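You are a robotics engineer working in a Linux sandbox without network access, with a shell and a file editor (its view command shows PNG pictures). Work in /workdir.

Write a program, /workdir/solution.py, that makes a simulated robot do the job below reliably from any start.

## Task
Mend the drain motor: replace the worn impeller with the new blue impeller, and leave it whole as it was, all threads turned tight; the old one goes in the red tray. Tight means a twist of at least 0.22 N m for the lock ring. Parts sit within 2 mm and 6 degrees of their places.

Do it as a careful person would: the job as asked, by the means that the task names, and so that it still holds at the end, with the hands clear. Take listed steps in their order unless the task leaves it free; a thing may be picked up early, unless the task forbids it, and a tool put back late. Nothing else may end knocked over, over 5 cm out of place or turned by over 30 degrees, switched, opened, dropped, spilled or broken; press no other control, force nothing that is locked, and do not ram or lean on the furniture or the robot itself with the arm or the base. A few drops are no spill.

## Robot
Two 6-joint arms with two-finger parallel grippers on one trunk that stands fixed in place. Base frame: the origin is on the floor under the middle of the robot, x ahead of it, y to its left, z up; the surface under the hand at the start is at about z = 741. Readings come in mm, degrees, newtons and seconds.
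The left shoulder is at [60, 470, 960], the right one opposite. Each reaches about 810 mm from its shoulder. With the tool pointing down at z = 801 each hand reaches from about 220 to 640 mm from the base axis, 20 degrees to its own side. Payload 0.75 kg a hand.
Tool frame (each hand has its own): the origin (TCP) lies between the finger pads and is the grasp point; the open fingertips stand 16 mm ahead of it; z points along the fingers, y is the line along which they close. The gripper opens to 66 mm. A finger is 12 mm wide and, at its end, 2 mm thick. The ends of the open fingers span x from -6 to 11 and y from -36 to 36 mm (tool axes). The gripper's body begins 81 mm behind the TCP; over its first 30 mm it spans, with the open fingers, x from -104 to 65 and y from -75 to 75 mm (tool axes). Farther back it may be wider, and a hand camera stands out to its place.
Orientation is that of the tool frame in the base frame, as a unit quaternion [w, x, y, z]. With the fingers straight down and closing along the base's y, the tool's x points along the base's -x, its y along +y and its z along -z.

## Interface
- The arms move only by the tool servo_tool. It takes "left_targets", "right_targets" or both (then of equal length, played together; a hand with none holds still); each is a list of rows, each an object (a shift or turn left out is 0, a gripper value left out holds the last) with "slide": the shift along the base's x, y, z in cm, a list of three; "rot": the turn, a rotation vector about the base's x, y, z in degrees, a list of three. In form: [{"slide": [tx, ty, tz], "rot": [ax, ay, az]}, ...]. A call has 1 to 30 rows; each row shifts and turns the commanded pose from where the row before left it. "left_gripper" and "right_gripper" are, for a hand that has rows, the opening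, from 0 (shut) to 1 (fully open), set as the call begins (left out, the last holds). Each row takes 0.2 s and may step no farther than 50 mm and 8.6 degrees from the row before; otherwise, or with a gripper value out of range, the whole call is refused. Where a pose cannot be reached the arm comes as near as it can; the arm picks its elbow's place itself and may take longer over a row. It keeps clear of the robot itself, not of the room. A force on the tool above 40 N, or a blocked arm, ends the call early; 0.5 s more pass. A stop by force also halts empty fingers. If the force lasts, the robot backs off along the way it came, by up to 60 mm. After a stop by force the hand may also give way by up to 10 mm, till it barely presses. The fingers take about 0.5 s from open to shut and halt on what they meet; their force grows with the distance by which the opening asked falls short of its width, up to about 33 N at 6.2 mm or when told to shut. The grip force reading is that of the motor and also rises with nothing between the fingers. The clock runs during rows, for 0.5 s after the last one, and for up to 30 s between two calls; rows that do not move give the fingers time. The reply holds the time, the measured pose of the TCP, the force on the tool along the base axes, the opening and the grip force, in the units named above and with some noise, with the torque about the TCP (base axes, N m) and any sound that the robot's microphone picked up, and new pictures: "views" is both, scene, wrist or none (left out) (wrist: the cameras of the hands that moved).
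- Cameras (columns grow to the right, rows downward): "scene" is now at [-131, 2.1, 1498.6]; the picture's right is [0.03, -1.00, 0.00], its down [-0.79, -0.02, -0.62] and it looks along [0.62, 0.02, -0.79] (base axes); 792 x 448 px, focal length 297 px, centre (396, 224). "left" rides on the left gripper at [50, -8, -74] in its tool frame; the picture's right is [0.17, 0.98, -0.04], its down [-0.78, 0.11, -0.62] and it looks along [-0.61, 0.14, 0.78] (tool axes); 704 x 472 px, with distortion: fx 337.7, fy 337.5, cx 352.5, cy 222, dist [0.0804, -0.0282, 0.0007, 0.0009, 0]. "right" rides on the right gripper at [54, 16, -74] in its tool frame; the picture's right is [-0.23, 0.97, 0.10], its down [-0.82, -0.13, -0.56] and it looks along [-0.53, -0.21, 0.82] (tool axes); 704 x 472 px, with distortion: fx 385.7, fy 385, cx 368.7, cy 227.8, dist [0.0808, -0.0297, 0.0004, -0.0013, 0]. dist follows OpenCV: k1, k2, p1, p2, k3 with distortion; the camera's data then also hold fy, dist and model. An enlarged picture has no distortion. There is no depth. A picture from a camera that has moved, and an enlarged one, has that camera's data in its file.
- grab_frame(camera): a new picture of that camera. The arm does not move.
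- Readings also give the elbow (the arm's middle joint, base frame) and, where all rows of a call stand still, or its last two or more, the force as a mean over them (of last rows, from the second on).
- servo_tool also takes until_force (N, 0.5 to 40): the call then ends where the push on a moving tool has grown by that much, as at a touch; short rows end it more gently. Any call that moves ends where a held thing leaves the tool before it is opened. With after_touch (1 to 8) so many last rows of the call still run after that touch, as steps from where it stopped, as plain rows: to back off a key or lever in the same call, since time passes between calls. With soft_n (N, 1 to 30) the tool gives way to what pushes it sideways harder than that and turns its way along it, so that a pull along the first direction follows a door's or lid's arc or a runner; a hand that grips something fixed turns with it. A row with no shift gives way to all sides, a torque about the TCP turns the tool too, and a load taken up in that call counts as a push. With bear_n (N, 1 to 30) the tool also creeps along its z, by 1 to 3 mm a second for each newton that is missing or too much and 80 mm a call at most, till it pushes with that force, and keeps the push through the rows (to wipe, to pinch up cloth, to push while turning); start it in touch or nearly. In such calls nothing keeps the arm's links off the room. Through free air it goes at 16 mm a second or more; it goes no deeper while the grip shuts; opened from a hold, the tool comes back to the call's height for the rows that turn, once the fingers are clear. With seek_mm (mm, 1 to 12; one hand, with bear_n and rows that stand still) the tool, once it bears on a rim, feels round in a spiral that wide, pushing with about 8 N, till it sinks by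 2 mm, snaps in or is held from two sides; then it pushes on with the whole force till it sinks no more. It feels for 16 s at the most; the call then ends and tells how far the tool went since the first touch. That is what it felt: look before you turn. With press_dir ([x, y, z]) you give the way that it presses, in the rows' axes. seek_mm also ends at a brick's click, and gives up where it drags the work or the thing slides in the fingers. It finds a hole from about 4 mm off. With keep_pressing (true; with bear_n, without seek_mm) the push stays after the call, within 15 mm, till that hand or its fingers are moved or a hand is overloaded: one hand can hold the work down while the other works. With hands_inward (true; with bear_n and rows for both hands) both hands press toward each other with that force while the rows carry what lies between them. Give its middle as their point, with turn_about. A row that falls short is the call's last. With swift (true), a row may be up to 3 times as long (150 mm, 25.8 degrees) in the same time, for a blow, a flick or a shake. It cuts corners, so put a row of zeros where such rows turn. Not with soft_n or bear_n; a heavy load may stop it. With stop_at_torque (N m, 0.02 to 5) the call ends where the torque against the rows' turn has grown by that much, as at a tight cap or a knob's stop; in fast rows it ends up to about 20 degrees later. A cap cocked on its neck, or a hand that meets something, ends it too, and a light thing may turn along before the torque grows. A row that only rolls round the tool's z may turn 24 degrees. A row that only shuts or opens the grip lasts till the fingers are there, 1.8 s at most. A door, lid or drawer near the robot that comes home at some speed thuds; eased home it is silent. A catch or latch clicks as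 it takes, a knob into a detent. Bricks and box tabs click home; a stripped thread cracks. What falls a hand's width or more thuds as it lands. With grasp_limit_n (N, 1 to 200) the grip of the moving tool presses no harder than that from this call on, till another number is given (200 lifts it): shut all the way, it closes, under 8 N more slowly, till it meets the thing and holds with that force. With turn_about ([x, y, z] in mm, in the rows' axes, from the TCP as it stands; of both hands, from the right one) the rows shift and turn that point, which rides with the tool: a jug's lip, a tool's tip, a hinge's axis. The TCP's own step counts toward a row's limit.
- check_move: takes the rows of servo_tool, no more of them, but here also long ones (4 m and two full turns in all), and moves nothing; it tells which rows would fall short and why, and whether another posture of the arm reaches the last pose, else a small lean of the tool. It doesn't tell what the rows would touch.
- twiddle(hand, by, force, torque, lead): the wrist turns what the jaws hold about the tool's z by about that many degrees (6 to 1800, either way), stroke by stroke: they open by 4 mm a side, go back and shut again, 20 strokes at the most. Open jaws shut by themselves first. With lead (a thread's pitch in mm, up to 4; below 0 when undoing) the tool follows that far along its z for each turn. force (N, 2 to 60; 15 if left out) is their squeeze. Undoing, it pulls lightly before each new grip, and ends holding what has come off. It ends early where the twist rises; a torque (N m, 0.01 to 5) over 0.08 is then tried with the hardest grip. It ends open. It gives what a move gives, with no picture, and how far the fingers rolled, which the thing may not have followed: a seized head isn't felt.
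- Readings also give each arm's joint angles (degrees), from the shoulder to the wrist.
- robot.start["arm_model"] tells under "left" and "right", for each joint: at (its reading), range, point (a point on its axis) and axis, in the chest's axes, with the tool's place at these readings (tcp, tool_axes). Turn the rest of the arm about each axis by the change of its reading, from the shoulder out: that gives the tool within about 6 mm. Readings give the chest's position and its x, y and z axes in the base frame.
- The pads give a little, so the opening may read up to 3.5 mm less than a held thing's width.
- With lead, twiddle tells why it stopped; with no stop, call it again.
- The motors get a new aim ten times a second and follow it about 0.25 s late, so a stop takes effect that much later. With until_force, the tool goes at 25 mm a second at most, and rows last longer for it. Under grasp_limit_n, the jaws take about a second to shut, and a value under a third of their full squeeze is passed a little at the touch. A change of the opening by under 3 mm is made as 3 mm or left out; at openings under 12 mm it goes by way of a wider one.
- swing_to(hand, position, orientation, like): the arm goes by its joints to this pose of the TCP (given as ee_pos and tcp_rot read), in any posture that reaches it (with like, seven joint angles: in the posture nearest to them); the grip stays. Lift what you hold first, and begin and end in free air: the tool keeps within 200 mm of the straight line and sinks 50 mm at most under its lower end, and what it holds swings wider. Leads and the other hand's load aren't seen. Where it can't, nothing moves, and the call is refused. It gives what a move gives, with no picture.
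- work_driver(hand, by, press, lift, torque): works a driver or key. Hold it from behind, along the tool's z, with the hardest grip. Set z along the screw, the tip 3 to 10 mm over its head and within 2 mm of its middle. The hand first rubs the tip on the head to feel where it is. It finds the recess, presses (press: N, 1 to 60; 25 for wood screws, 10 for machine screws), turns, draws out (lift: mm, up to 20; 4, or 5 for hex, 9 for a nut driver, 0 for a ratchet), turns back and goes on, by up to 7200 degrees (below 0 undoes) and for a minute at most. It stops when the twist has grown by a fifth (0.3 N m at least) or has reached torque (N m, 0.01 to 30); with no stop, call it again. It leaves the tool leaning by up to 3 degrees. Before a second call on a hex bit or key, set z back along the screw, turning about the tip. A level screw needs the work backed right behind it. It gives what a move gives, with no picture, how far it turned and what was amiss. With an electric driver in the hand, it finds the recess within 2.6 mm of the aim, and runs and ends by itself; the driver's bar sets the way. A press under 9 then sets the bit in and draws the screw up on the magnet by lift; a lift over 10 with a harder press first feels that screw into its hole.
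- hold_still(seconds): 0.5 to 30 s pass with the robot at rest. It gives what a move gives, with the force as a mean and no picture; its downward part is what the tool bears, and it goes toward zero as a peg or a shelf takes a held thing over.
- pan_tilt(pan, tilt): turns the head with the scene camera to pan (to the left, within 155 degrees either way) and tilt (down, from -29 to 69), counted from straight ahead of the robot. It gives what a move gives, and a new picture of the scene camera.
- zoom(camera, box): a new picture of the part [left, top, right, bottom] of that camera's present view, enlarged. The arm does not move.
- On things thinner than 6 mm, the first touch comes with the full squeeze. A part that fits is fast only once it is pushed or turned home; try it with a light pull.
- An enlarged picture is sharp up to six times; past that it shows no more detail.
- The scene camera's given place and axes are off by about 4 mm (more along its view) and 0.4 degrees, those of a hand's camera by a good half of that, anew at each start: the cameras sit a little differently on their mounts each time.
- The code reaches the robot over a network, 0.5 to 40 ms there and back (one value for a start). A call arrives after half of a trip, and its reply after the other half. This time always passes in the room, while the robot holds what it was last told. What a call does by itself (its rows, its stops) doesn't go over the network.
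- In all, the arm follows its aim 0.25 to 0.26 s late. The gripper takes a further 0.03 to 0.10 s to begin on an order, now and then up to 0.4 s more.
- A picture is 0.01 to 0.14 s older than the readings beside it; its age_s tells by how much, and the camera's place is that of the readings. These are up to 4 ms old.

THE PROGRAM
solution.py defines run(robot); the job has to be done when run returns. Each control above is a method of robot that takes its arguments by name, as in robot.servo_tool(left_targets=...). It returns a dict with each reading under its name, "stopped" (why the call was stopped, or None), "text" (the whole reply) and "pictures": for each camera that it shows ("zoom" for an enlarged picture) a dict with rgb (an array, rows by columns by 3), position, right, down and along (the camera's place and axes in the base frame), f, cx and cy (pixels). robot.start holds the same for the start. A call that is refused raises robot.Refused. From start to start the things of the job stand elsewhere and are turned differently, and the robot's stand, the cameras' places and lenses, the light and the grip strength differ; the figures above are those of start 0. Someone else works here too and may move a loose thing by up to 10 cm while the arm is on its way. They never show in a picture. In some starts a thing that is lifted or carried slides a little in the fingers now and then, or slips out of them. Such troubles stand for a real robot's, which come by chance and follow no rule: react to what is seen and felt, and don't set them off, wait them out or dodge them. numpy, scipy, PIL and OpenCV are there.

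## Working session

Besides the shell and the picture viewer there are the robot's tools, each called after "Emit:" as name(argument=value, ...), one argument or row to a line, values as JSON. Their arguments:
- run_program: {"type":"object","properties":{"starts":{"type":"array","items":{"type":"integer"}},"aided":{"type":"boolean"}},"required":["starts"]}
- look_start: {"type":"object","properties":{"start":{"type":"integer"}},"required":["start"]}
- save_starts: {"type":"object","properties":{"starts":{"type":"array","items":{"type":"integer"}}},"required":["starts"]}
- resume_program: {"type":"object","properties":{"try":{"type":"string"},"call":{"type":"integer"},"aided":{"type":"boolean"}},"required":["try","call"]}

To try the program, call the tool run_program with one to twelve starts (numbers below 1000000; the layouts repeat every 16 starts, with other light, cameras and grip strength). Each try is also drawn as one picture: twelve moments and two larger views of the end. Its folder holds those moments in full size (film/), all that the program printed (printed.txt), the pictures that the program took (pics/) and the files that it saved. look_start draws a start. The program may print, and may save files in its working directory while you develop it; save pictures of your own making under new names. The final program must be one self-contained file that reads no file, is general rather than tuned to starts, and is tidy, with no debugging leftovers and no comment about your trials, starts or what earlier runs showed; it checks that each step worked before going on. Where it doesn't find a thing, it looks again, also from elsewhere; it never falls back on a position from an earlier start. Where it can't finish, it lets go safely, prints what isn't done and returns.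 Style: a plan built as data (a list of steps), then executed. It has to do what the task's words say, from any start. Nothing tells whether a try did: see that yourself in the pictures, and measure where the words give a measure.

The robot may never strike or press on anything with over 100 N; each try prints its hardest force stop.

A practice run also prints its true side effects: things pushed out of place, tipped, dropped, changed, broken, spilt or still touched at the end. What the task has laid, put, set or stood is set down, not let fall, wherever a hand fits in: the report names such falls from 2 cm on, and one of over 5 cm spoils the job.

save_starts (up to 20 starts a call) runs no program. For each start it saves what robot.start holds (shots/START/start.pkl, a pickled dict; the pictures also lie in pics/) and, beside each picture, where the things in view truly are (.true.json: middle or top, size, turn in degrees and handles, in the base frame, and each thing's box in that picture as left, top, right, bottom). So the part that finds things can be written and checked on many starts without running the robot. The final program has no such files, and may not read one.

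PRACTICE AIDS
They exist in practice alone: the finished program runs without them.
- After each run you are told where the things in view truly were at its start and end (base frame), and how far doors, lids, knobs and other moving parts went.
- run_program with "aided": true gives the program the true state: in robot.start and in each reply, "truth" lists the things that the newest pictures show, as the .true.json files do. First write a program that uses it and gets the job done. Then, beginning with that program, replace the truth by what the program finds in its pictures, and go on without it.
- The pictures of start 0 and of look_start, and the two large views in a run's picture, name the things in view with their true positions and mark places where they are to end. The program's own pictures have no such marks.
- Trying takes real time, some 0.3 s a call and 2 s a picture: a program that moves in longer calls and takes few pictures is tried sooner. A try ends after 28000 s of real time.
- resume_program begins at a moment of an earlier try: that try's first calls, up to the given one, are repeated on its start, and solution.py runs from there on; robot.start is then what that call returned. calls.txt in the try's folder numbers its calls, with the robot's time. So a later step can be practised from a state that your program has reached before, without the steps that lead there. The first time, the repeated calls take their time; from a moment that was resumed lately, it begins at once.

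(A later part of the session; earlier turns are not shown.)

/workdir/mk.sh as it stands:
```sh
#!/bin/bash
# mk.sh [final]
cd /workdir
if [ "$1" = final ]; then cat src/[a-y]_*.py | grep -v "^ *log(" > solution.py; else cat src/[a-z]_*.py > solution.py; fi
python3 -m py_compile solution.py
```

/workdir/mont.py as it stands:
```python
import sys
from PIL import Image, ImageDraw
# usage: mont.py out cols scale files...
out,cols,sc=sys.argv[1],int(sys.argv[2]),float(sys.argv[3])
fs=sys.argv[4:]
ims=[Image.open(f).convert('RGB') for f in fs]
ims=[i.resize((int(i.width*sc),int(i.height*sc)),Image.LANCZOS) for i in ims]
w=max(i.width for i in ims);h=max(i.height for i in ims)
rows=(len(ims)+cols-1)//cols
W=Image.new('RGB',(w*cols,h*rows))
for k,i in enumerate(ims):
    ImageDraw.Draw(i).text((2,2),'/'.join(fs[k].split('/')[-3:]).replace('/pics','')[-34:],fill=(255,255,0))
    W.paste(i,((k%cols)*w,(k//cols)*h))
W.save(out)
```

```bash
cd /workdir && grep -E "STEP|CAL|MISFIT|TRUE drain motor \[|Trouble|TWIST|RING|PECK|PRESS|SEATED|HOME" runs/075_start50024/log.txt | cut -c1-170 | head -90
```

```text
0 STEP find the motor
1      TRUE drain motor [398.0, 170.0, 787.0] -47.0 0 [111.0, 83.0, 67.0]
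23   MISFIT 0.19 [395.4 166.5 837.9   0.9   2.4   2.1  -2.1   3.2  -3.6   0.    0.3] 0.934 [[-0.4 -0.9  0.   0.1 -0.3]
23 CAL [395.4 166.5 749.2] 0.9339 lean [ 2.4  2.1 -2.1] mount [-1.4  0.2  3. ]
23 STEP have the motor within reach
23 STEP map the bench
30 STEP unscrew the lock ring and set it aside
35   fit 16 FITTED_RING 0.72 [396.1 166.6 807.8] d [0.2 0.1 0.7] tilt [ 0.2 -0.3]
35   fit 17 FITTED_RING 0.52 [396.1 166.6 807.8] d [0.2 0.1 0.7] tilt [ 0.2 -0.3]
35   RING height 62.7
49   fit 19 FITTED_RING 0.72 [396.1 166.3 809.1] d [ 0.2 -0.   0.6] tilt [ 0.  -0.3]
49   fit 20 FITTED_RING 0.51 [396.2 166.3 809.1] d [ 0.2 -0.   0.7] tilt [-0.  -0.3]
49   RING height 64.1
61   fit 22 FITTED_RING 0.69 [396.  166.7 810.5] d [0.1 0.1 0.3] tilt [ 0.  -0.2]
61   fit 23 FITTED_RING 0.52 [396.  166.7 810.5] d [0.2 0.1 0.3] tilt [ 0.2 -0.2]
61   RING height 65.6
75   fit 25 FITTED_RING 0.62 [395.9 166.6 812. ] d [ 0.2 -0.1  0.5] tilt [ 0.  -0.2]
75   fit 26 FITTED_RING 0.49 [395.9 166.6 811.9] d [ 0.2 -0.1  0.4] tilt [ 0.  -0.2]
75   RING height 67.2
88   fit 28 FITTED_RING 0.59 [396.2 166.5 813.5] d [ 0.5 -0.2  1.1] tilt [-0.  -0.3]
88   fit 29 FITTED_RING 0.53 [396.2 166.5 813.5] d [ 0.5 -0.2  1. ] tilt [ 0.  -0.3]
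88   RING height 68.9
101   fit 30 LOOSE_RING 0.53 [395.3 167.1 860.2] d [0.6 0.3 0.5] tilt [0.2 0.2]
101   fit 31 LOOSE_RING 0.50 [395.3 167.1 860.2] d [0.6 0.3 0.4] tilt [0.2 0.2]
115 STEP lift off the pump cover and set it aside
144 STEP lay the worn impeller in the red tray
157      TRUE drain motor [397.0, 170.0, 787.0] -48.0 0
158      TRUE drain motor [396.0, 171.0, 787.0] -49.0 0
159      TRUE drain motor [395.0, 171.0, 787.0] -49.0 0
162      TRUE drain motor [395.0, 171.0, 788.0] -48.0 2
163      TRUE drain motor [395.0, 170.0, 788.0] -48.0 1
164      TRUE drain motor [396.0, 168.0, 789.0] -46.0 3
165      TRUE drain motor [394.0, 166.0, 787.0] -45.0 0
187 STEP push the blue impeller onto the shaft
216      TRUE drain motor [394.0, 167.0, 787.0] -45.0 0
258      TRUE drain motor [394.0, 166.0, 787.0] -45.0 0
288   PECK (0, 0) [ 0.9  0.3 -2.5]
289      TRUE drain motor [393.0, 166.0, 787.0] -46.0 0
299   PECK (-0.4, 0) [ 0.9  0.2 -5.4]
306   HOME [0.8 0.3 0.7]
319   PRESS [-0.4  0.1 -0.3] 22.9
323 STEP put the pump cover back
353   PECK (0, 0) [ 0.3  0.3 -5. ]
356   HOME [1.  0.4 0.6]
361   SEATED [ 0.6 -0.1  0.7] 0.3
361 STEP put the lock ring back
366   fit 59 LOOSE_RING 0.62 [469.6 278.  750.8] d [-0.7 -0.3  0.2] tilt [-0.   0.3]
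366   fit 60 LOOSE_RING 0.61 [469.7 278.1 750.7] d [-0.6 -0.3  0.1] tilt [ 0.  -0.5]
368   fit 61 LOOSE_RING 0.57 [469.6 278.3 750.9] d [0.  0.2 0.1] tilt [0.4 0.1]
368   fit 62 LOOSE_RING 0.65 [469.6 278.3 750.9] d [0.1 0.2 0.1] tilt [ 0.5 -0.1]
375   fit 63 LOOSE_RING 0.66 [470.9 278.5 772.1] d [-0.3  0.8  0. ] tilt [ 0.6 -0.2]
375   fit 64 LOOSE_RING 0.53 [470.9 278.5 772.1] d [-0.3  0.8  0. ] tilt [ 0.7 -0.3]
380   fit 65 LOOSE_RING 0.63 [338.  211.1 853.9] d [ 0.2 -0.4  0.2] tilt [-0.1 -0.1]
380   fit 66 LOOSE_RING 0.48 [337.9 211.1 853.9] d [ 0.2 -0.4  0.3] tilt [-0.  -0.1]
385   fit 68 LOOSE_RING 0.66 [391.1 160.9 824.9] d [ 0.2  0.2 -0.1] tilt [ 0.  -0.1]
385   fit 69 LOOSE_RING 0.45 [391.1 160.9 824.9] d [ 0.1  0.2 -0.1] tilt [ 0.1 -0.1]
395   PECK (0, 0) [-0.1  0.7 -4.9]
398   HOME [0.2 0.5 1.1]
403   fit 72 FITTED_RING 0.63 [391.1 163.4 813.9] d [ 0.  -0.5  0.7] tilt [0.2 0.1]
403   fit 73 FITTED_RING 0.53 [391.1 163.4 813.9] d [ 0.  -0.5  0.6] tilt [0.2 0. ]
403   RING height 69.4
403 STEP turn the lock ring tight
405   fit 75 FITTED_RING 0.56 [390.8 162.7 813.8] d [ 0.2 -0.8 -0.2] tilt [-0.  -0.2]
405   fit 76 FITTED_RING 0.45 [390.8 162.7 813.7] d [ 0.2 -0.7 -0.2] tilt [ 0.1 -0.1]
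405   RING height 69.2
437      TRUE drain motor [393.0, 167.0, 787.0] -46.0 0
460   TWIST 290 -0.03 0.1
466   fit 78 FITTED_RING 0.66 [390.7 163.4 812.4] d [ 0.1 -0.1  1.5] tilt [-0.2 -0.2]
466   fit 79 FITTED_RING 0.48 [390.7 163.4 812.4] d [ 0.1 -0.1  1.5] tilt [-0.1 -0.1]
466   RING height 67.7
506      TRUE drain motor [392.0, 167.0, 787.0] -47.0 0
511      TRUE drain motor [392.0, 168.0, 787.0] -46.0 0
522      TRUE drain motor [391.0, 168.0, 787.0] -47.0 0
523      TRUE drain motor [390.0, 168.0, 787.0] -48.0 0
526      TRUE drain motor [389.0, 168.0, 787.0] -49.0 0
529   TWIST 290 0.03 0.1
535   fit 81 FITTED_RING 0.63 [387.1 165.  810.8] d [-0.  -0.2  0.9] tilt [-0.2 -0.2]
535   fit 82 FITTED_RING 0.43 [387.1 165.1 810.7] d [-0.  -0.2  0.9] tilt [ 0.1 -0.1]
535   RING height 66.0
540      TRUE drain motor [389.0, 169.0, 787.0] -48.0 0
547      TRUE drain motor [388.0, 169.0, 787.0] -48.0 0
590   TWIST 288 0.03 0.09
596   fit 84 FITTED_RING 0.63 [386.2 165.8 809.6] d [-0.1 -0.4  2. ] tilt [-0.  -0.3]
596   fit 85 FITTED_RING 0.39 [386.2 165.8 809.6] d [-0.1 -0.4  2. ] tilt [ 0.1 -0.3]
596   RING height 64.7
610      TRUE drain motor [387.0, 169.0, 787.0] -49.0 0
651      TRUE drain motor [386.0, 169.0, 787.0] -50.0 0
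651   TWIST 288 0.04 0.09
657   fit 87 FITTED_RING 0.72 [383.8 166.2 808.1] d [-0.2 -0.4  1. ] tilt [-0.  -0.2]
657   fit 88 FITTED_RING 0.49 [383.7 166.2 808. ] d [-0.3 -0.4  1. ] tilt [ 0.1 -0.1]
```

View /workdir/runs/075_start50024/film.png

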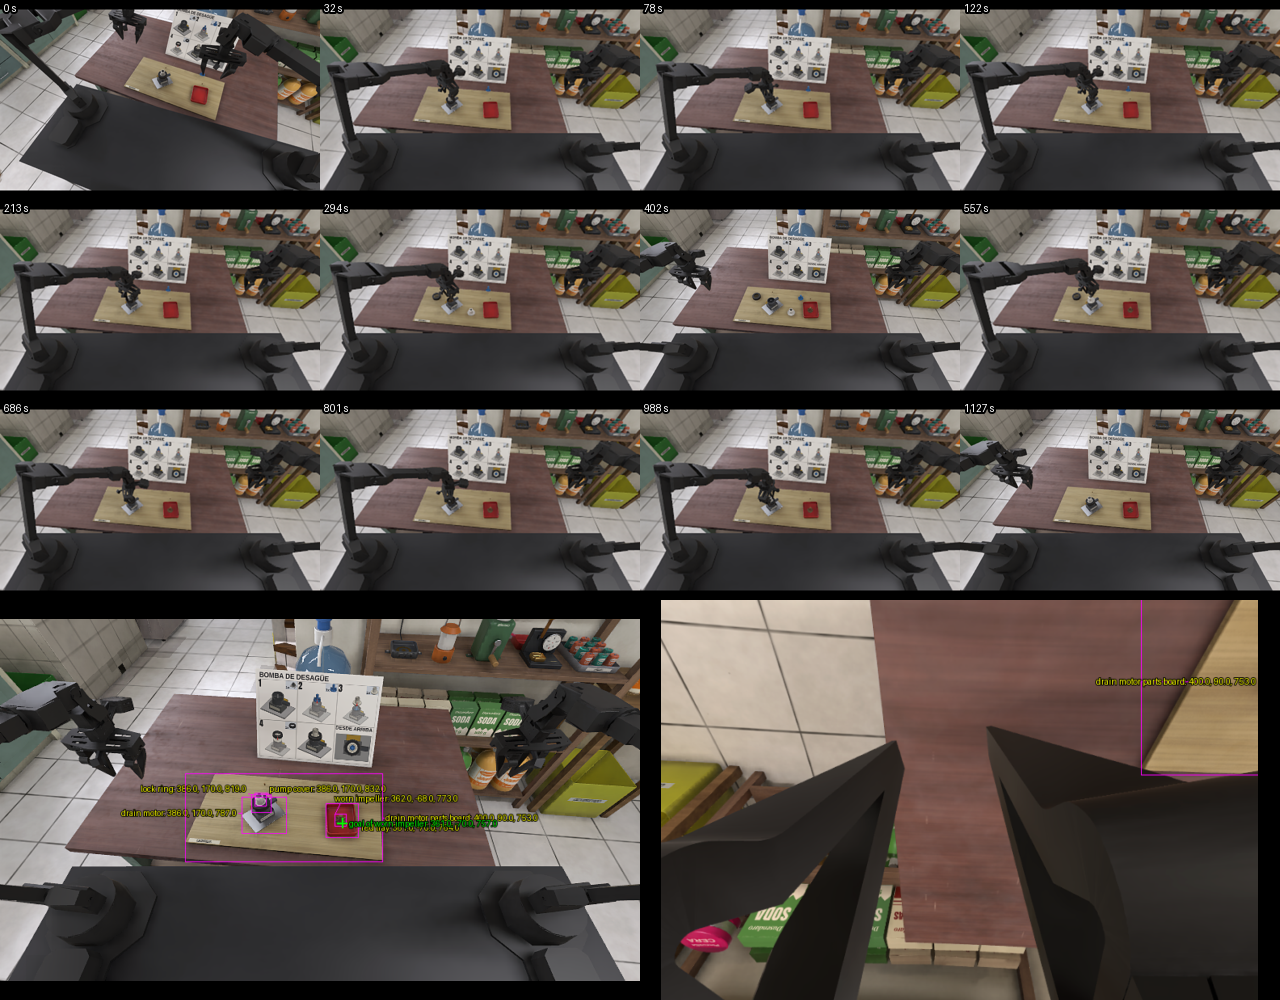

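```bash
cd /workdir && grep -E "TWIST|RING height" runs/075_start50024/log.txt | tail -5; ./mk.sh final && cp solution.py dev/final_v5.py && cp -r src dev/src_v5 && diff dev/final_v4.py solution.py; awk 'length>120' solution.py; grep -nE "log\(|truth|open\(" solution.py | grep -v np.log; wc -l solution.py
```

```text
657   RING height 63.1
666   TWIST 8 0.4 0.09
671   RING height 63.0
677   TWIST 2 0.49 0.09
682   RING height 62.6
679c679
<             agreement, pose = locate(view, Fingers(self.width), hand, 1.0, within=6.5, height=3, tilt=0.01)
---
>             agreement, pose = locate(view, Fingers(self.width), hand, 1.0, within=8.5, height=3, tilt=0.01)
1155,1156c1155
<         for height, out, roll, within in ((165, 0, 0, 40), (135, 0, 0, 12), (135, -25, 0, 8), (170, 10, 0, 8),
<                                           (135, 0, 110, 10), (135, 0, -110, 10)):
---
>         for height, out, roll in ((165, 0, 0), (135, 0, 0), (135, -25, 0), (170, 10, 0), (135, 0, 110), (135, 0, -110)):
1160c1159
<             pose = self.see(view, [WHOLE_MOTOR], pose, "motor", within=within)
---
>             pose = self.see(view, [WHOLE_MOTOR], pose, "motor", within=40)
1413 solution.py
```

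Emit:
run_program(
  starts=[61600,71201,81602,91203,121604,131205,141606,151207,171608,181209,191610,201211],
)

```text
start 61600: the program ran to its end; ended at 989 s after 589 calls; force stops 0; side effects: none; picture: runs/076_start61600/film.png
truly, at the start (base frame, mm): drain motor middle [390.0, 101.0, 786.0], turned -80.0 degrees; blue impeller middle [516.0, -56.0, 768.0], turned -17.0 degrees; pump cover middle [390.0, 101.0, 833.0], turned -80.0 degrees; lock ring middle [390.0, 101.0, 819.0], turned -80.0 degrees; worn impeller middle [390.0, 101.0, 818.0], turned -80.0 degrees; scrap top [388.0, -93.0, 755.0], turned -19.0 degrees; red tray middle [388.0, -93.0, 762.0], turned -19.0 degrees; drain motor parts board middle [381.0, 61.0, 751.0], turned -93.0 degrees; drain motor leaflet middle [705.0, 67.0, 873.0], turned -92.0 degrees
truly, at the end (base frame, mm): drain motor middle [388.0, 103.0, 786.0], turned -80.0 degrees; blue impeller middle [388.0, 102.0, 818.0], turned 17.0 degrees; pump cover middle [388.0, 103.0, 833.0], turned -79.0 degrees; lock ring middle [388.0, 103.0, 819.0], turned -131.0 degrees; worn impeller middle [387.0, -89.0, 772.0], turned -90.0 degrees; scrap top [388.0, -94.0, 755.0], turned -19.0 degrees; red tray middle [388.0, -94.0, 762.0], turned -19.0 degrees
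The drain motor is mended.

start 71201: the program ran to its end; ended at 1332 s after 830 calls; force stops 0; side effects: none; picture: runs/076_start71201/film.png
truly, at the start (base frame, mm): drain motor middle [389.0, 30.0, 798.0], turned -96.0 degrees; blue impeller middle [538.0, -71.0, 780.0], turned -11.0 degrees; pump cover middle [389.0, 30.0, 845.0], turned -96.0 degrees; lock ring middle [389.0, 30.0, 831.0], turned -96.0 degrees; scrap top [378.0, -160.0, 768.0], turned -104.0 degrees; red tray middle [378.0, -160.0, 775.0], turned -104.0 degrees; drain motor parts board middle [440.0, 49.0, 763.0], turned -106.0 degrees
truly, at the end (base frame, mm): drain motor middle [387.0, 30.0, 798.0], turned -97.0 degrees; blue impeller middle [387.0, 29.0, 830.0], turned 15.0 degrees; pump cover middle [387.0, 29.0, 845.0], turned -98.0 degrees; lock ring middle [387.0, 30.0, 831.0], turned -85.0 degrees; worn impeller middle [381.0, -155.0, 784.0], turned -108.0 degrees; scrap top [378.0, -160.0, 768.0], turned -104.0 degrees; red tray middle [378.0, -160.0, 775.0], turned -104.0 degrees
Trouble in 'put the lock ring back': the lock ring does not go on
The drain motor is mended.

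start 81602: the program ran to its end; ended at 1023 s after 614 calls; force stops 0; side effects: none; picture: runs/076_start81602/film.png
truly, at the start (base frame, mm): drain motor middle [365.0, 91.0, 785.0], turned -54.0 degrees; blue impeller middle [516.0, 51.0, 767.0], turned 129.0 degrees; pump cover middle [365.0, 91.0, 832.0], turned -54.0 degrees; lock ring middle [365.0, 91.0, 818.0], turned -54.0 degrees; scrap top [405.0, -123.0, 754.0], turned 114.0 degrees; red tray middle [405.0, -123.0, 761.0], turned 114.0 degrees; drain motor parts board middle [389.0, 92.0, 750.0], turned -83.0 degrees; drain motor leaflet middle [708.0, 47.0, 873.0], turned -84.0 degrees
truly, at the end (base frame, mm): drain motor middle [359.0, 91.0, 785.0], turned -55.0 degrees; blue impeller middle [360.0, 90.0, 817.0], turned 115.0 degrees; pump cover middle [359.0, 91.0, 832.0], turned -58.0 degrees; lock ring middle [359.0, 91.0, 818.0], turned -112.0 degrees; worn impeller middle [416.0, -115.0, 771.0], turned -72.0 degrees; scrap top [405.0, -123.0, 754.0], turned 114.0 degrees; red tray middle [405.0, -123.0, 761.0], turned 114.0 degrees; drain motor parts board middle [389.0, 92.0, 750.0], turned -83.0 degrees
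The drain motor is mended.

start 91203: the program ran to its end; ended at 1067 s after 638 calls; force stops 0; side effects: none; picture: runs/076_start91203/film.png
truly, at the start (base frame, mm): drain motor middle [429.0, 96.0, 786.0], turned -88.0 degrees; blue impeller middle [542.0, -87.0, 764.0], turned -101.0 degrees; pump cover middle [429.0, 96.0, 834.0], turned -88.0 degrees; lock ring middle [429.0, 96.0, 820.0], turned -88.0 degrees; scrap top [346.0, -164.0, 756.0], turned 89.0 degrees; drain motor parts board middle [386.0, 29.0, 751.0], turned -91.0 degrees; red tray middle [346.0, -164.0, 763.0], turned 89.0 degrees; drain motor leaflet middle [692.0, 108.0, 874.0], turned -87.0 degrees
truly, at the end (base frame, mm): drain motor middle [430.0, 96.0, 786.0], turned -89.0 degrees; blue impeller middle [430.0, 96.0, 818.0], turned -22.0 degrees; pump cover middle [430.0, 96.0, 834.0], turned -90.0 degrees; lock ring middle [430.0, 96.0, 820.0], turned 94.0 degrees; worn impeller middle [348.0, -172.0, 772.0], turned -90.0 degrees; scrap top [346.0, -164.0, 756.0], turned 89.0 degrees; red tray middle [346.0, -164.0, 763.0], turned 89.0 degrees
The drain motor is mended.

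start 121604: the program ran to its end; ended at 931 s after 553 calls; force stops 0; side effects: none; picture: runs/076_start121604/film.png
truly, at the start (base frame, mm): drain motor middle [397.0, 197.0, 799.0], turned -76.0 degrees; blue impeller middle [576.0, -1.0, 781.0], turned 150.0 degrees; pump cover middle [397.0, 197.0, 845.0], turned -76.0 degrees; lock ring middle [397.0, 197.0, 831.0], turned -76.0 degrees; worn impeller middle [397.0, 197.0, 830.0], turned -76.0 degrees; scrap top [433.0, -13.0, 769.0], turned -174.0 degrees; red tray middle [433.0, -13.0, 776.0], turned -174.0 degrees; drain motor parts board middle [444.0, 189.0, 765.0], turned -86.0 degrees; drain motor leaflet middle [743.0, 105.0, 887.0], turned -95.0 degrees
truly, at the end (base frame, mm): drain motor middle [388.0, 199.0, 799.0], turned -81.0 degrees; blue impeller middle [388.0, 198.0, 830.0], turned 156.0 degrees; pump cover middle [388.0, 199.0, 845.0], turned -83.0 degrees; lock ring middle [388.0, 199.0, 831.0], turned 2.0 degrees; worn impeller middle [439.0, -18.0, 785.0], turned -86.0 degrees; scrap top [433.0, -13.0, 769.0], turned -174.0 degrees; drain motor parts board middle [444.0, 190.0, 765.0], turned -86.0 degrees
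The drain motor is mended.

start 131205: the program ran to its end; ended at 1108 s after 637 calls; force stops 0; side effects: none; picture: runs/076_start131205/film.png
truly, at the start (base frame, mm): drain motor middle [437.0, 121.0, 782.0], turned -148.0 degrees; blue impeller middle [566.0, -77.0, 763.0], turned -19.0 degrees; pump cover middle [437.0, 121.0, 831.0], turned -148.0 degrees; lock ring middle [437.0, 121.0, 816.0], turned -148.0 degrees; worn impeller middle [437.0, 121.0, 815.0], turned -148.0 degrees; scrap top [401.0, -61.0, 750.0], turned 164.0 degrees; drain motor parts board middle [472.0, 149.0, 746.0], turned -95.0 degrees; red tray middle [401.0, -61.0, 757.0], turned 164.0 degrees; drain motor leaflet middle [767.0, 138.0, 868.0], turned -88.0 degrees
truly, at the end (base frame, mm): drain motor middle [435.0, 122.0, 782.0], turned -149.0 degrees; blue impeller middle [435.0, 122.0, 815.0], turned 20.0 degrees; pump cover middle [435.0, 122.0, 831.0], turned -149.0 degrees; lock ring middle [435.0, 122.0, 816.0], turned -121.0 degrees; worn impeller middle [404.0, -60.0, 767.0], turned -163.0 degrees; scrap top [400.0, -60.0, 750.0], turned 164.0 degrees; drain motor parts board middle [471.0, 150.0, 746.0], turned -95.0 degrees
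truly, parts that move: brown carton left bottom flap turns from 90 (shut) to 0 (open) degrees: 0 at the start, 0 to 0 on the way, 0 at the end
The drain motor is mended.

start 141606: the program ran to its end; ended at 1071 s after 624 calls; force stops 0; side effects: none; picture: runs/076_start141606/film.png
truly, at the start (base frame, mm): drain motor middle [419.0, 71.0, 788.0], turned -95.0 degrees; blue impeller middle [504.0, -54.0, 770.0], turned 156.0 degrees; pump cover middle [419.0, 71.0, 835.0], turned -95.0 degrees; lock ring middle [419.0, 71.0, 821.0], turned -95.0 degrees; scrap top [411.0, -136.0, 757.0], turned 121.0 degrees; red tray middle [411.0, -136.0, 764.0], turned 121.0 degrees; drain motor parts board middle [359.0, 65.0, 753.0], turned -84.0 degrees; drain motor leaflet middle [685.0, -42.0, 875.0], turned -83.0 degrees
truly, at the end (base frame, mm): drain motor middle [412.0, 71.0, 788.0], turned -93.0 degrees; blue impeller middle [412.0, 71.0, 820.0], turned -171.0 degrees; pump cover middle [412.0, 71.0, 835.0], turned -96.0 degrees; lock ring middle [412.0, 71.0, 821.0], turned 63.0 degrees; worn impeller middle [419.0, -129.0, 774.0], turned -109.0 degrees; scrap top [411.0, -135.0, 757.0], turned 121.0 degrees; red tray middle [411.0, -135.0, 764.0], turned 121.0 degrees
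The drain motor is mended.

start 151207: the program ran to its end; ended at 1051 s after 631 calls; force stops 0; side effects: none; picture: runs/076_start151207/film.png
truly, at the start (base frame, mm): drain motor middle [408.0, 80.0, 788.0], turned -73.0 degrees; blue impeller middle [558.0, 50.0, 766.0], turned -22.0 degrees; pump cover middle [408.0, 80.0, 835.0], turned -73.0 degrees; lock ring middle [408.0, 80.0, 821.0], turned -73.0 degrees; worn impeller middle [408.0, 80.0, 820.0], turned -73.0 degrees; scrap top [366.0, -63.0, 758.0], turned -10.0 degrees; red tray middle [366.0, -63.0, 765.0], turned -10.0 degrees; drain motor parts board middle [412.0, 116.0, 753.0], turned -99.0 degrees; drain motor leaflet middle [724.0, 63.0, 876.0], turned -106.0 degrees
truly, at the end (base frame, mm): drain motor middle [403.0, 81.0, 788.0], turned -77.0 degrees; blue impeller middle [403.0, 81.0, 820.0], turned -31.0 degrees; pump cover middle [402.0, 81.0, 835.0], turned -73.0 degrees; lock ring middle [403.0, 81.0, 821.0], turned 103.0 degrees; worn impeller middle [365.0, -67.0, 774.0], turned -84.0 degrees; scrap top [365.0, -63.0, 758.0], turned -10.0 degrees; drain motor parts board middle [412.0, 116.0, 753.0], turned -99.0 degrees
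The drain motor is mended.

start 171608: the program ran to its end; ended at 1051 s after 621 calls; force stops 0; side effects: none; picture: runs/076_start171608/film.png
truly, at the start (base frame, mm): drain motor middle [398.0, 170.0, 787.0], turned -47.0 degrees; blue impeller middle [538.0, -63.0, 765.0], turned -11.0 degrees; pump cover middle [398.0, 170.0, 832.0], turned -47.0 degrees; lock ring middle [398.0, 170.0, 819.0], turned -47.0 degrees; worn impeller middle [398.0, 170.0, 817.0], turned -47.0 degrees; scrap top [362.0, -70.0, 757.0], turned -178.0 degrees; red tray middle [362.0, -70.0, 764.0], turned -178.0 degrees; drain motor parts board middle [400.0, 90.0, 753.0], turned -96.0 degrees
truly, at the end (base frame, mm): drain motor middle [395.0, 170.0, 787.0], turned -48.0 degrees; blue impeller middle [395.0, 169.0, 817.0], turned 13.0 degrees; pump cover middle [395.0, 169.0, 832.0], turned -48.0 degrees; lock ring middle [395.0, 170.0, 819.0], turned 65.0 degrees; worn impeller middle [359.0, -70.0, 773.0], turned -71.0 degrees; scrap top [362.0, -70.0, 757.0], turned -178.0 degrees; drain motor parts board middle [400.0, 90.0, 753.0], turned -96.0 degrees; red tray middle [362.0, -70.0, 764.0], turned -178.0 degrees
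The drain motor is mended.

start 181209: the program ran to its end; ended at 923 s after 557 calls; force stops 0; side effects: none; picture: runs/076_start181209/film.png
truly, at the start (base frame, mm): drain motor middle [325.0, 179.0, 796.0], turned -81.0 degrees; blue impeller middle [562.0, -14.0, 773.0], turned 10.0 degrees; pump cover middle [325.0, 179.0, 843.0], turned -81.0 degrees; lock ring middle [325.0, 179.0, 829.0], turned -81.0 degrees; worn impeller middle [325.0, 179.0, 827.0], turned -81.0 degrees; scrap top [447.0, -59.0, 765.0], turned -113.0 degrees; drain motor parts board middle [358.0, 153.0, 761.0], turned -76.0 degrees; red tray middle [447.0, -59.0, 772.0], turned -113.0 degrees; drain motor leaflet middle [669.0, 161.0, 883.0], turned -73.0 degrees
truly, at the end (base frame, mm): drain motor middle [321.0, 181.0, 796.0], turned -85.0 degrees; blue impeller middle [322.0, 180.0, 827.0], turned 9.0 degrees; pump cover middle [322.0, 180.0, 843.0], turned -86.0 degrees; lock ring middle [321.0, 181.0, 829.0], turned -51.0 degrees; worn impeller middle [446.0, -59.0, 781.0], turned -83.0 degrees; scrap top [447.0, -59.0, 765.0], turned -113.0 degrees; drain motor parts board middle [358.0, 153.0, 761.0], turned -76.0 degrees
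The drain motor is mended.

start 191610: the program ran to its end; ended at 1194 s after 718 calls; force stops 0; side effects: none; picture: runs/076_start191610/film.png
truly, at the start (base frame, mm): drain motor middle [446.0, 67.0, 785.0], turned -96.0 degrees; blue impeller middle [554.0, -214.0, 766.0], turned 103.0 degrees; pump cover middle [446.0, 67.0, 832.0], turned -96.0 degrees; lock ring middle [446.0, 67.0, 818.0], turned -96.0 degrees; scrap top [385.0, -178.0, 753.0], turned 63.0 degrees; drain motor parts board middle [485.0, -6.0, 749.0], turned -103.0 degrees; red tray middle [385.0, -178.0, 760.0], turned 63.0 degrees
truly, at the end (base frame, mm): drain motor middle [442.0, 70.0, 785.0], turned -97.0 degrees; blue impeller middle [442.0, 70.0, 817.0], turned 142.0 degrees; pump cover middle [441.0, 70.0, 832.0], turned -93.0 degrees; lock ring middle [442.0, 70.0, 818.0], turned -57.0 degrees; worn impeller middle [391.0, -172.0, 770.0], turned -116.0 degrees; scrap top [386.0, -177.0, 753.0], turned 63.0 degrees; red tray middle [386.0, -177.0, 760.0], turned 63.0 degrees
The drain motor is mended.

start 201211: the program ran to its end; ended at 1139 s after 676 calls; force stops 0; side effects: none; picture: runs/076_start201211/film.png
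truly, at the start (base frame, mm): drain motor middle [352.0, 206.0, 801.0], turned -127.0 degrees; blue impeller middle [500.0, -27.0, 782.0], turned -162.0 degrees; pump cover middle [352.0, 206.0, 850.0], turned -127.0 degrees; lock ring middle [352.0, 206.0, 835.0], turned -127.0 degrees; scrap top [369.0, -29.0, 769.0], turned 126.0 degrees; red tray middle [369.0, -29.0, 776.0], turned 126.0 degrees; drain motor parts board middle [393.0, 175.0, 764.0], turned -82.0 degrees; drain motor leaflet middle [699.0, 91.0, 887.0], turned -80.0 degrees
truly, at the end (base frame, mm): drain motor middle [345.0, 220.0, 801.0], turned -125.0 degrees; blue impeller middle [346.0, 220.0, 834.0], turned -121.0 degrees; pump cover middle [344.0, 220.0, 850.0], turned -120.0 degrees; lock ring middle [345.0, 220.0, 835.0], turned -129.0 degrees; worn impeller middle [373.0, -30.0, 786.0], turned -140.0 degrees; scrap top [369.0, -29.0, 769.0], turned 126.0 degrees; drain motor parts board middle [392.0, 176.0, 764.0], turned -82.0 degrees
The drain motor is mended.
```

```bash
cd /workdir && cmp solution.py dev/final_v5.py && echo same && ls runs | tail -3 && cat runs/076_start71201/printed.txt && ls runs/076_start71201/pics | tr '\n' ' '
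```

```text
same
076_start71201
076_start81602
076_start91203
Trouble in 'put the lock ring back': the lock ring does not go on
The drain motor is mended.
000_left.json 000_left.png 000_right.json 000_right.png 000_scene.json 000_scene.png 006_scene.json 006_scene.png 007_zoom.json 007_zoom.png 012_left.json 012_left.png 014_left.json 014_left.png 018_left.json 018_left.png 021_left.json 021_left.png 024_left.json 024_left.png 028_left.json 028_left.png 034_scene.json 034_scene.png 035_zoom.json 035_zoom.png 036_scene.json 036_scene.png 037_zoom.json 037_zoom.png 045_left.json 045_left.png 062_left.json 062_left.png 078_left.json 078_left.png 094_left.json 094_left.png 110_left.json 110_left.png 129_left.json 129_left.png 150_left.json 150_left.png 165_left.json 165_left.png 188_right.json 188_right.png 214_right.json 214_right.png 219_right.json 219_right.png 236_scene.json 236_scene.png 237_zoom.json 237_zoom.png 238_scene.json 238_scene.png 239_zoom.json 239_zoom.png 243_right.json 243_right.png 245_right.json 245_right.png 256_right.json 256_right.png 280_left.json 280_left.png 282_left.json 282_left.png 289_left.json 289_left.png 294_left.json 294_left.png 307_left.json 307_left.png 352_left.json 352_left.png 358_left.json 358_left.png 360_left.json 360_left.png 368_left.json 368_left.png 373_left.json 373_left.png 390_left.json 390_left.png 395_left.json 395_left.png 397_left.json 397_left.png 405_left.json 405_left.png 410_left.json 410_left.png 415_left.json 415_left.png 424_left.json 424_left.png 441_left.json 441_left.png 456_left.json 456_left.png 470_left.json 470_left.png 486_left.json 486_left.png 494_left.json 494_left.png 513_scene.json 513_scene.png 514_zoom.json 514_zoom.png 532_left.json 532_left.png 536_left.json 536_left.png 538_left.json 538_left.png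 546_left.json 546_left.png 551_left.json 551_left.png 556_left.json 556_left.png 579_left.json 579_left.png 581_left.json 581_left.png 643_left.json 643_left.png 703_left.json 703_left.png 770_left.json 770_left.png 831_left.json 831_left.png 875_left.json 875_left.png 886_left.json 886_left.png 
```

View /workdir/runs/076_start71201/film.png

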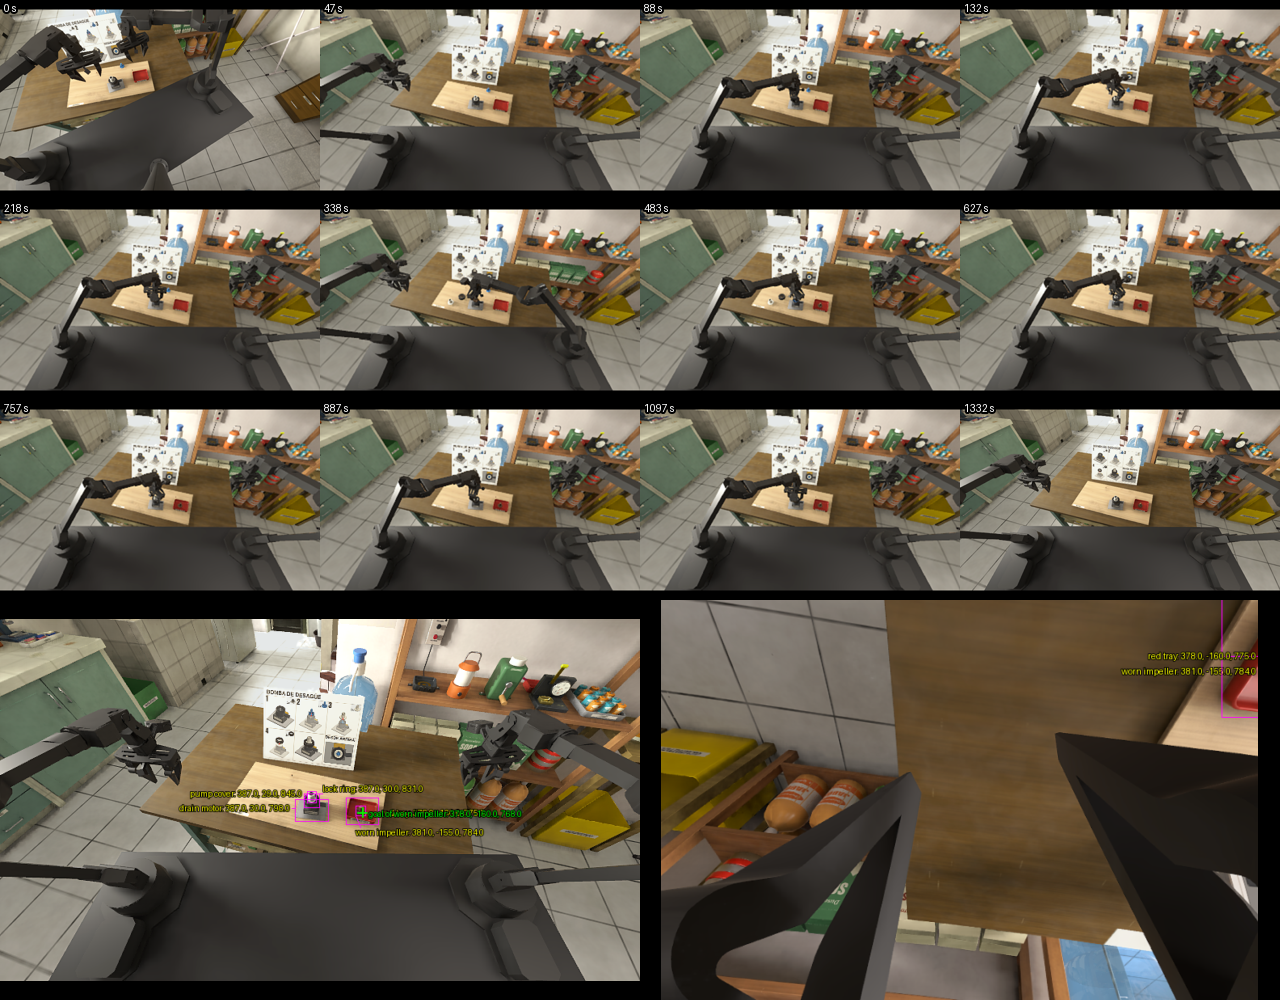

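```bash
cd /workdir && python3 mont.py pics/r71201.png 3 0.7 runs/076_start71201/pics/{410,415,441,486,551,556}_left.png
```

```text
(no output)
```

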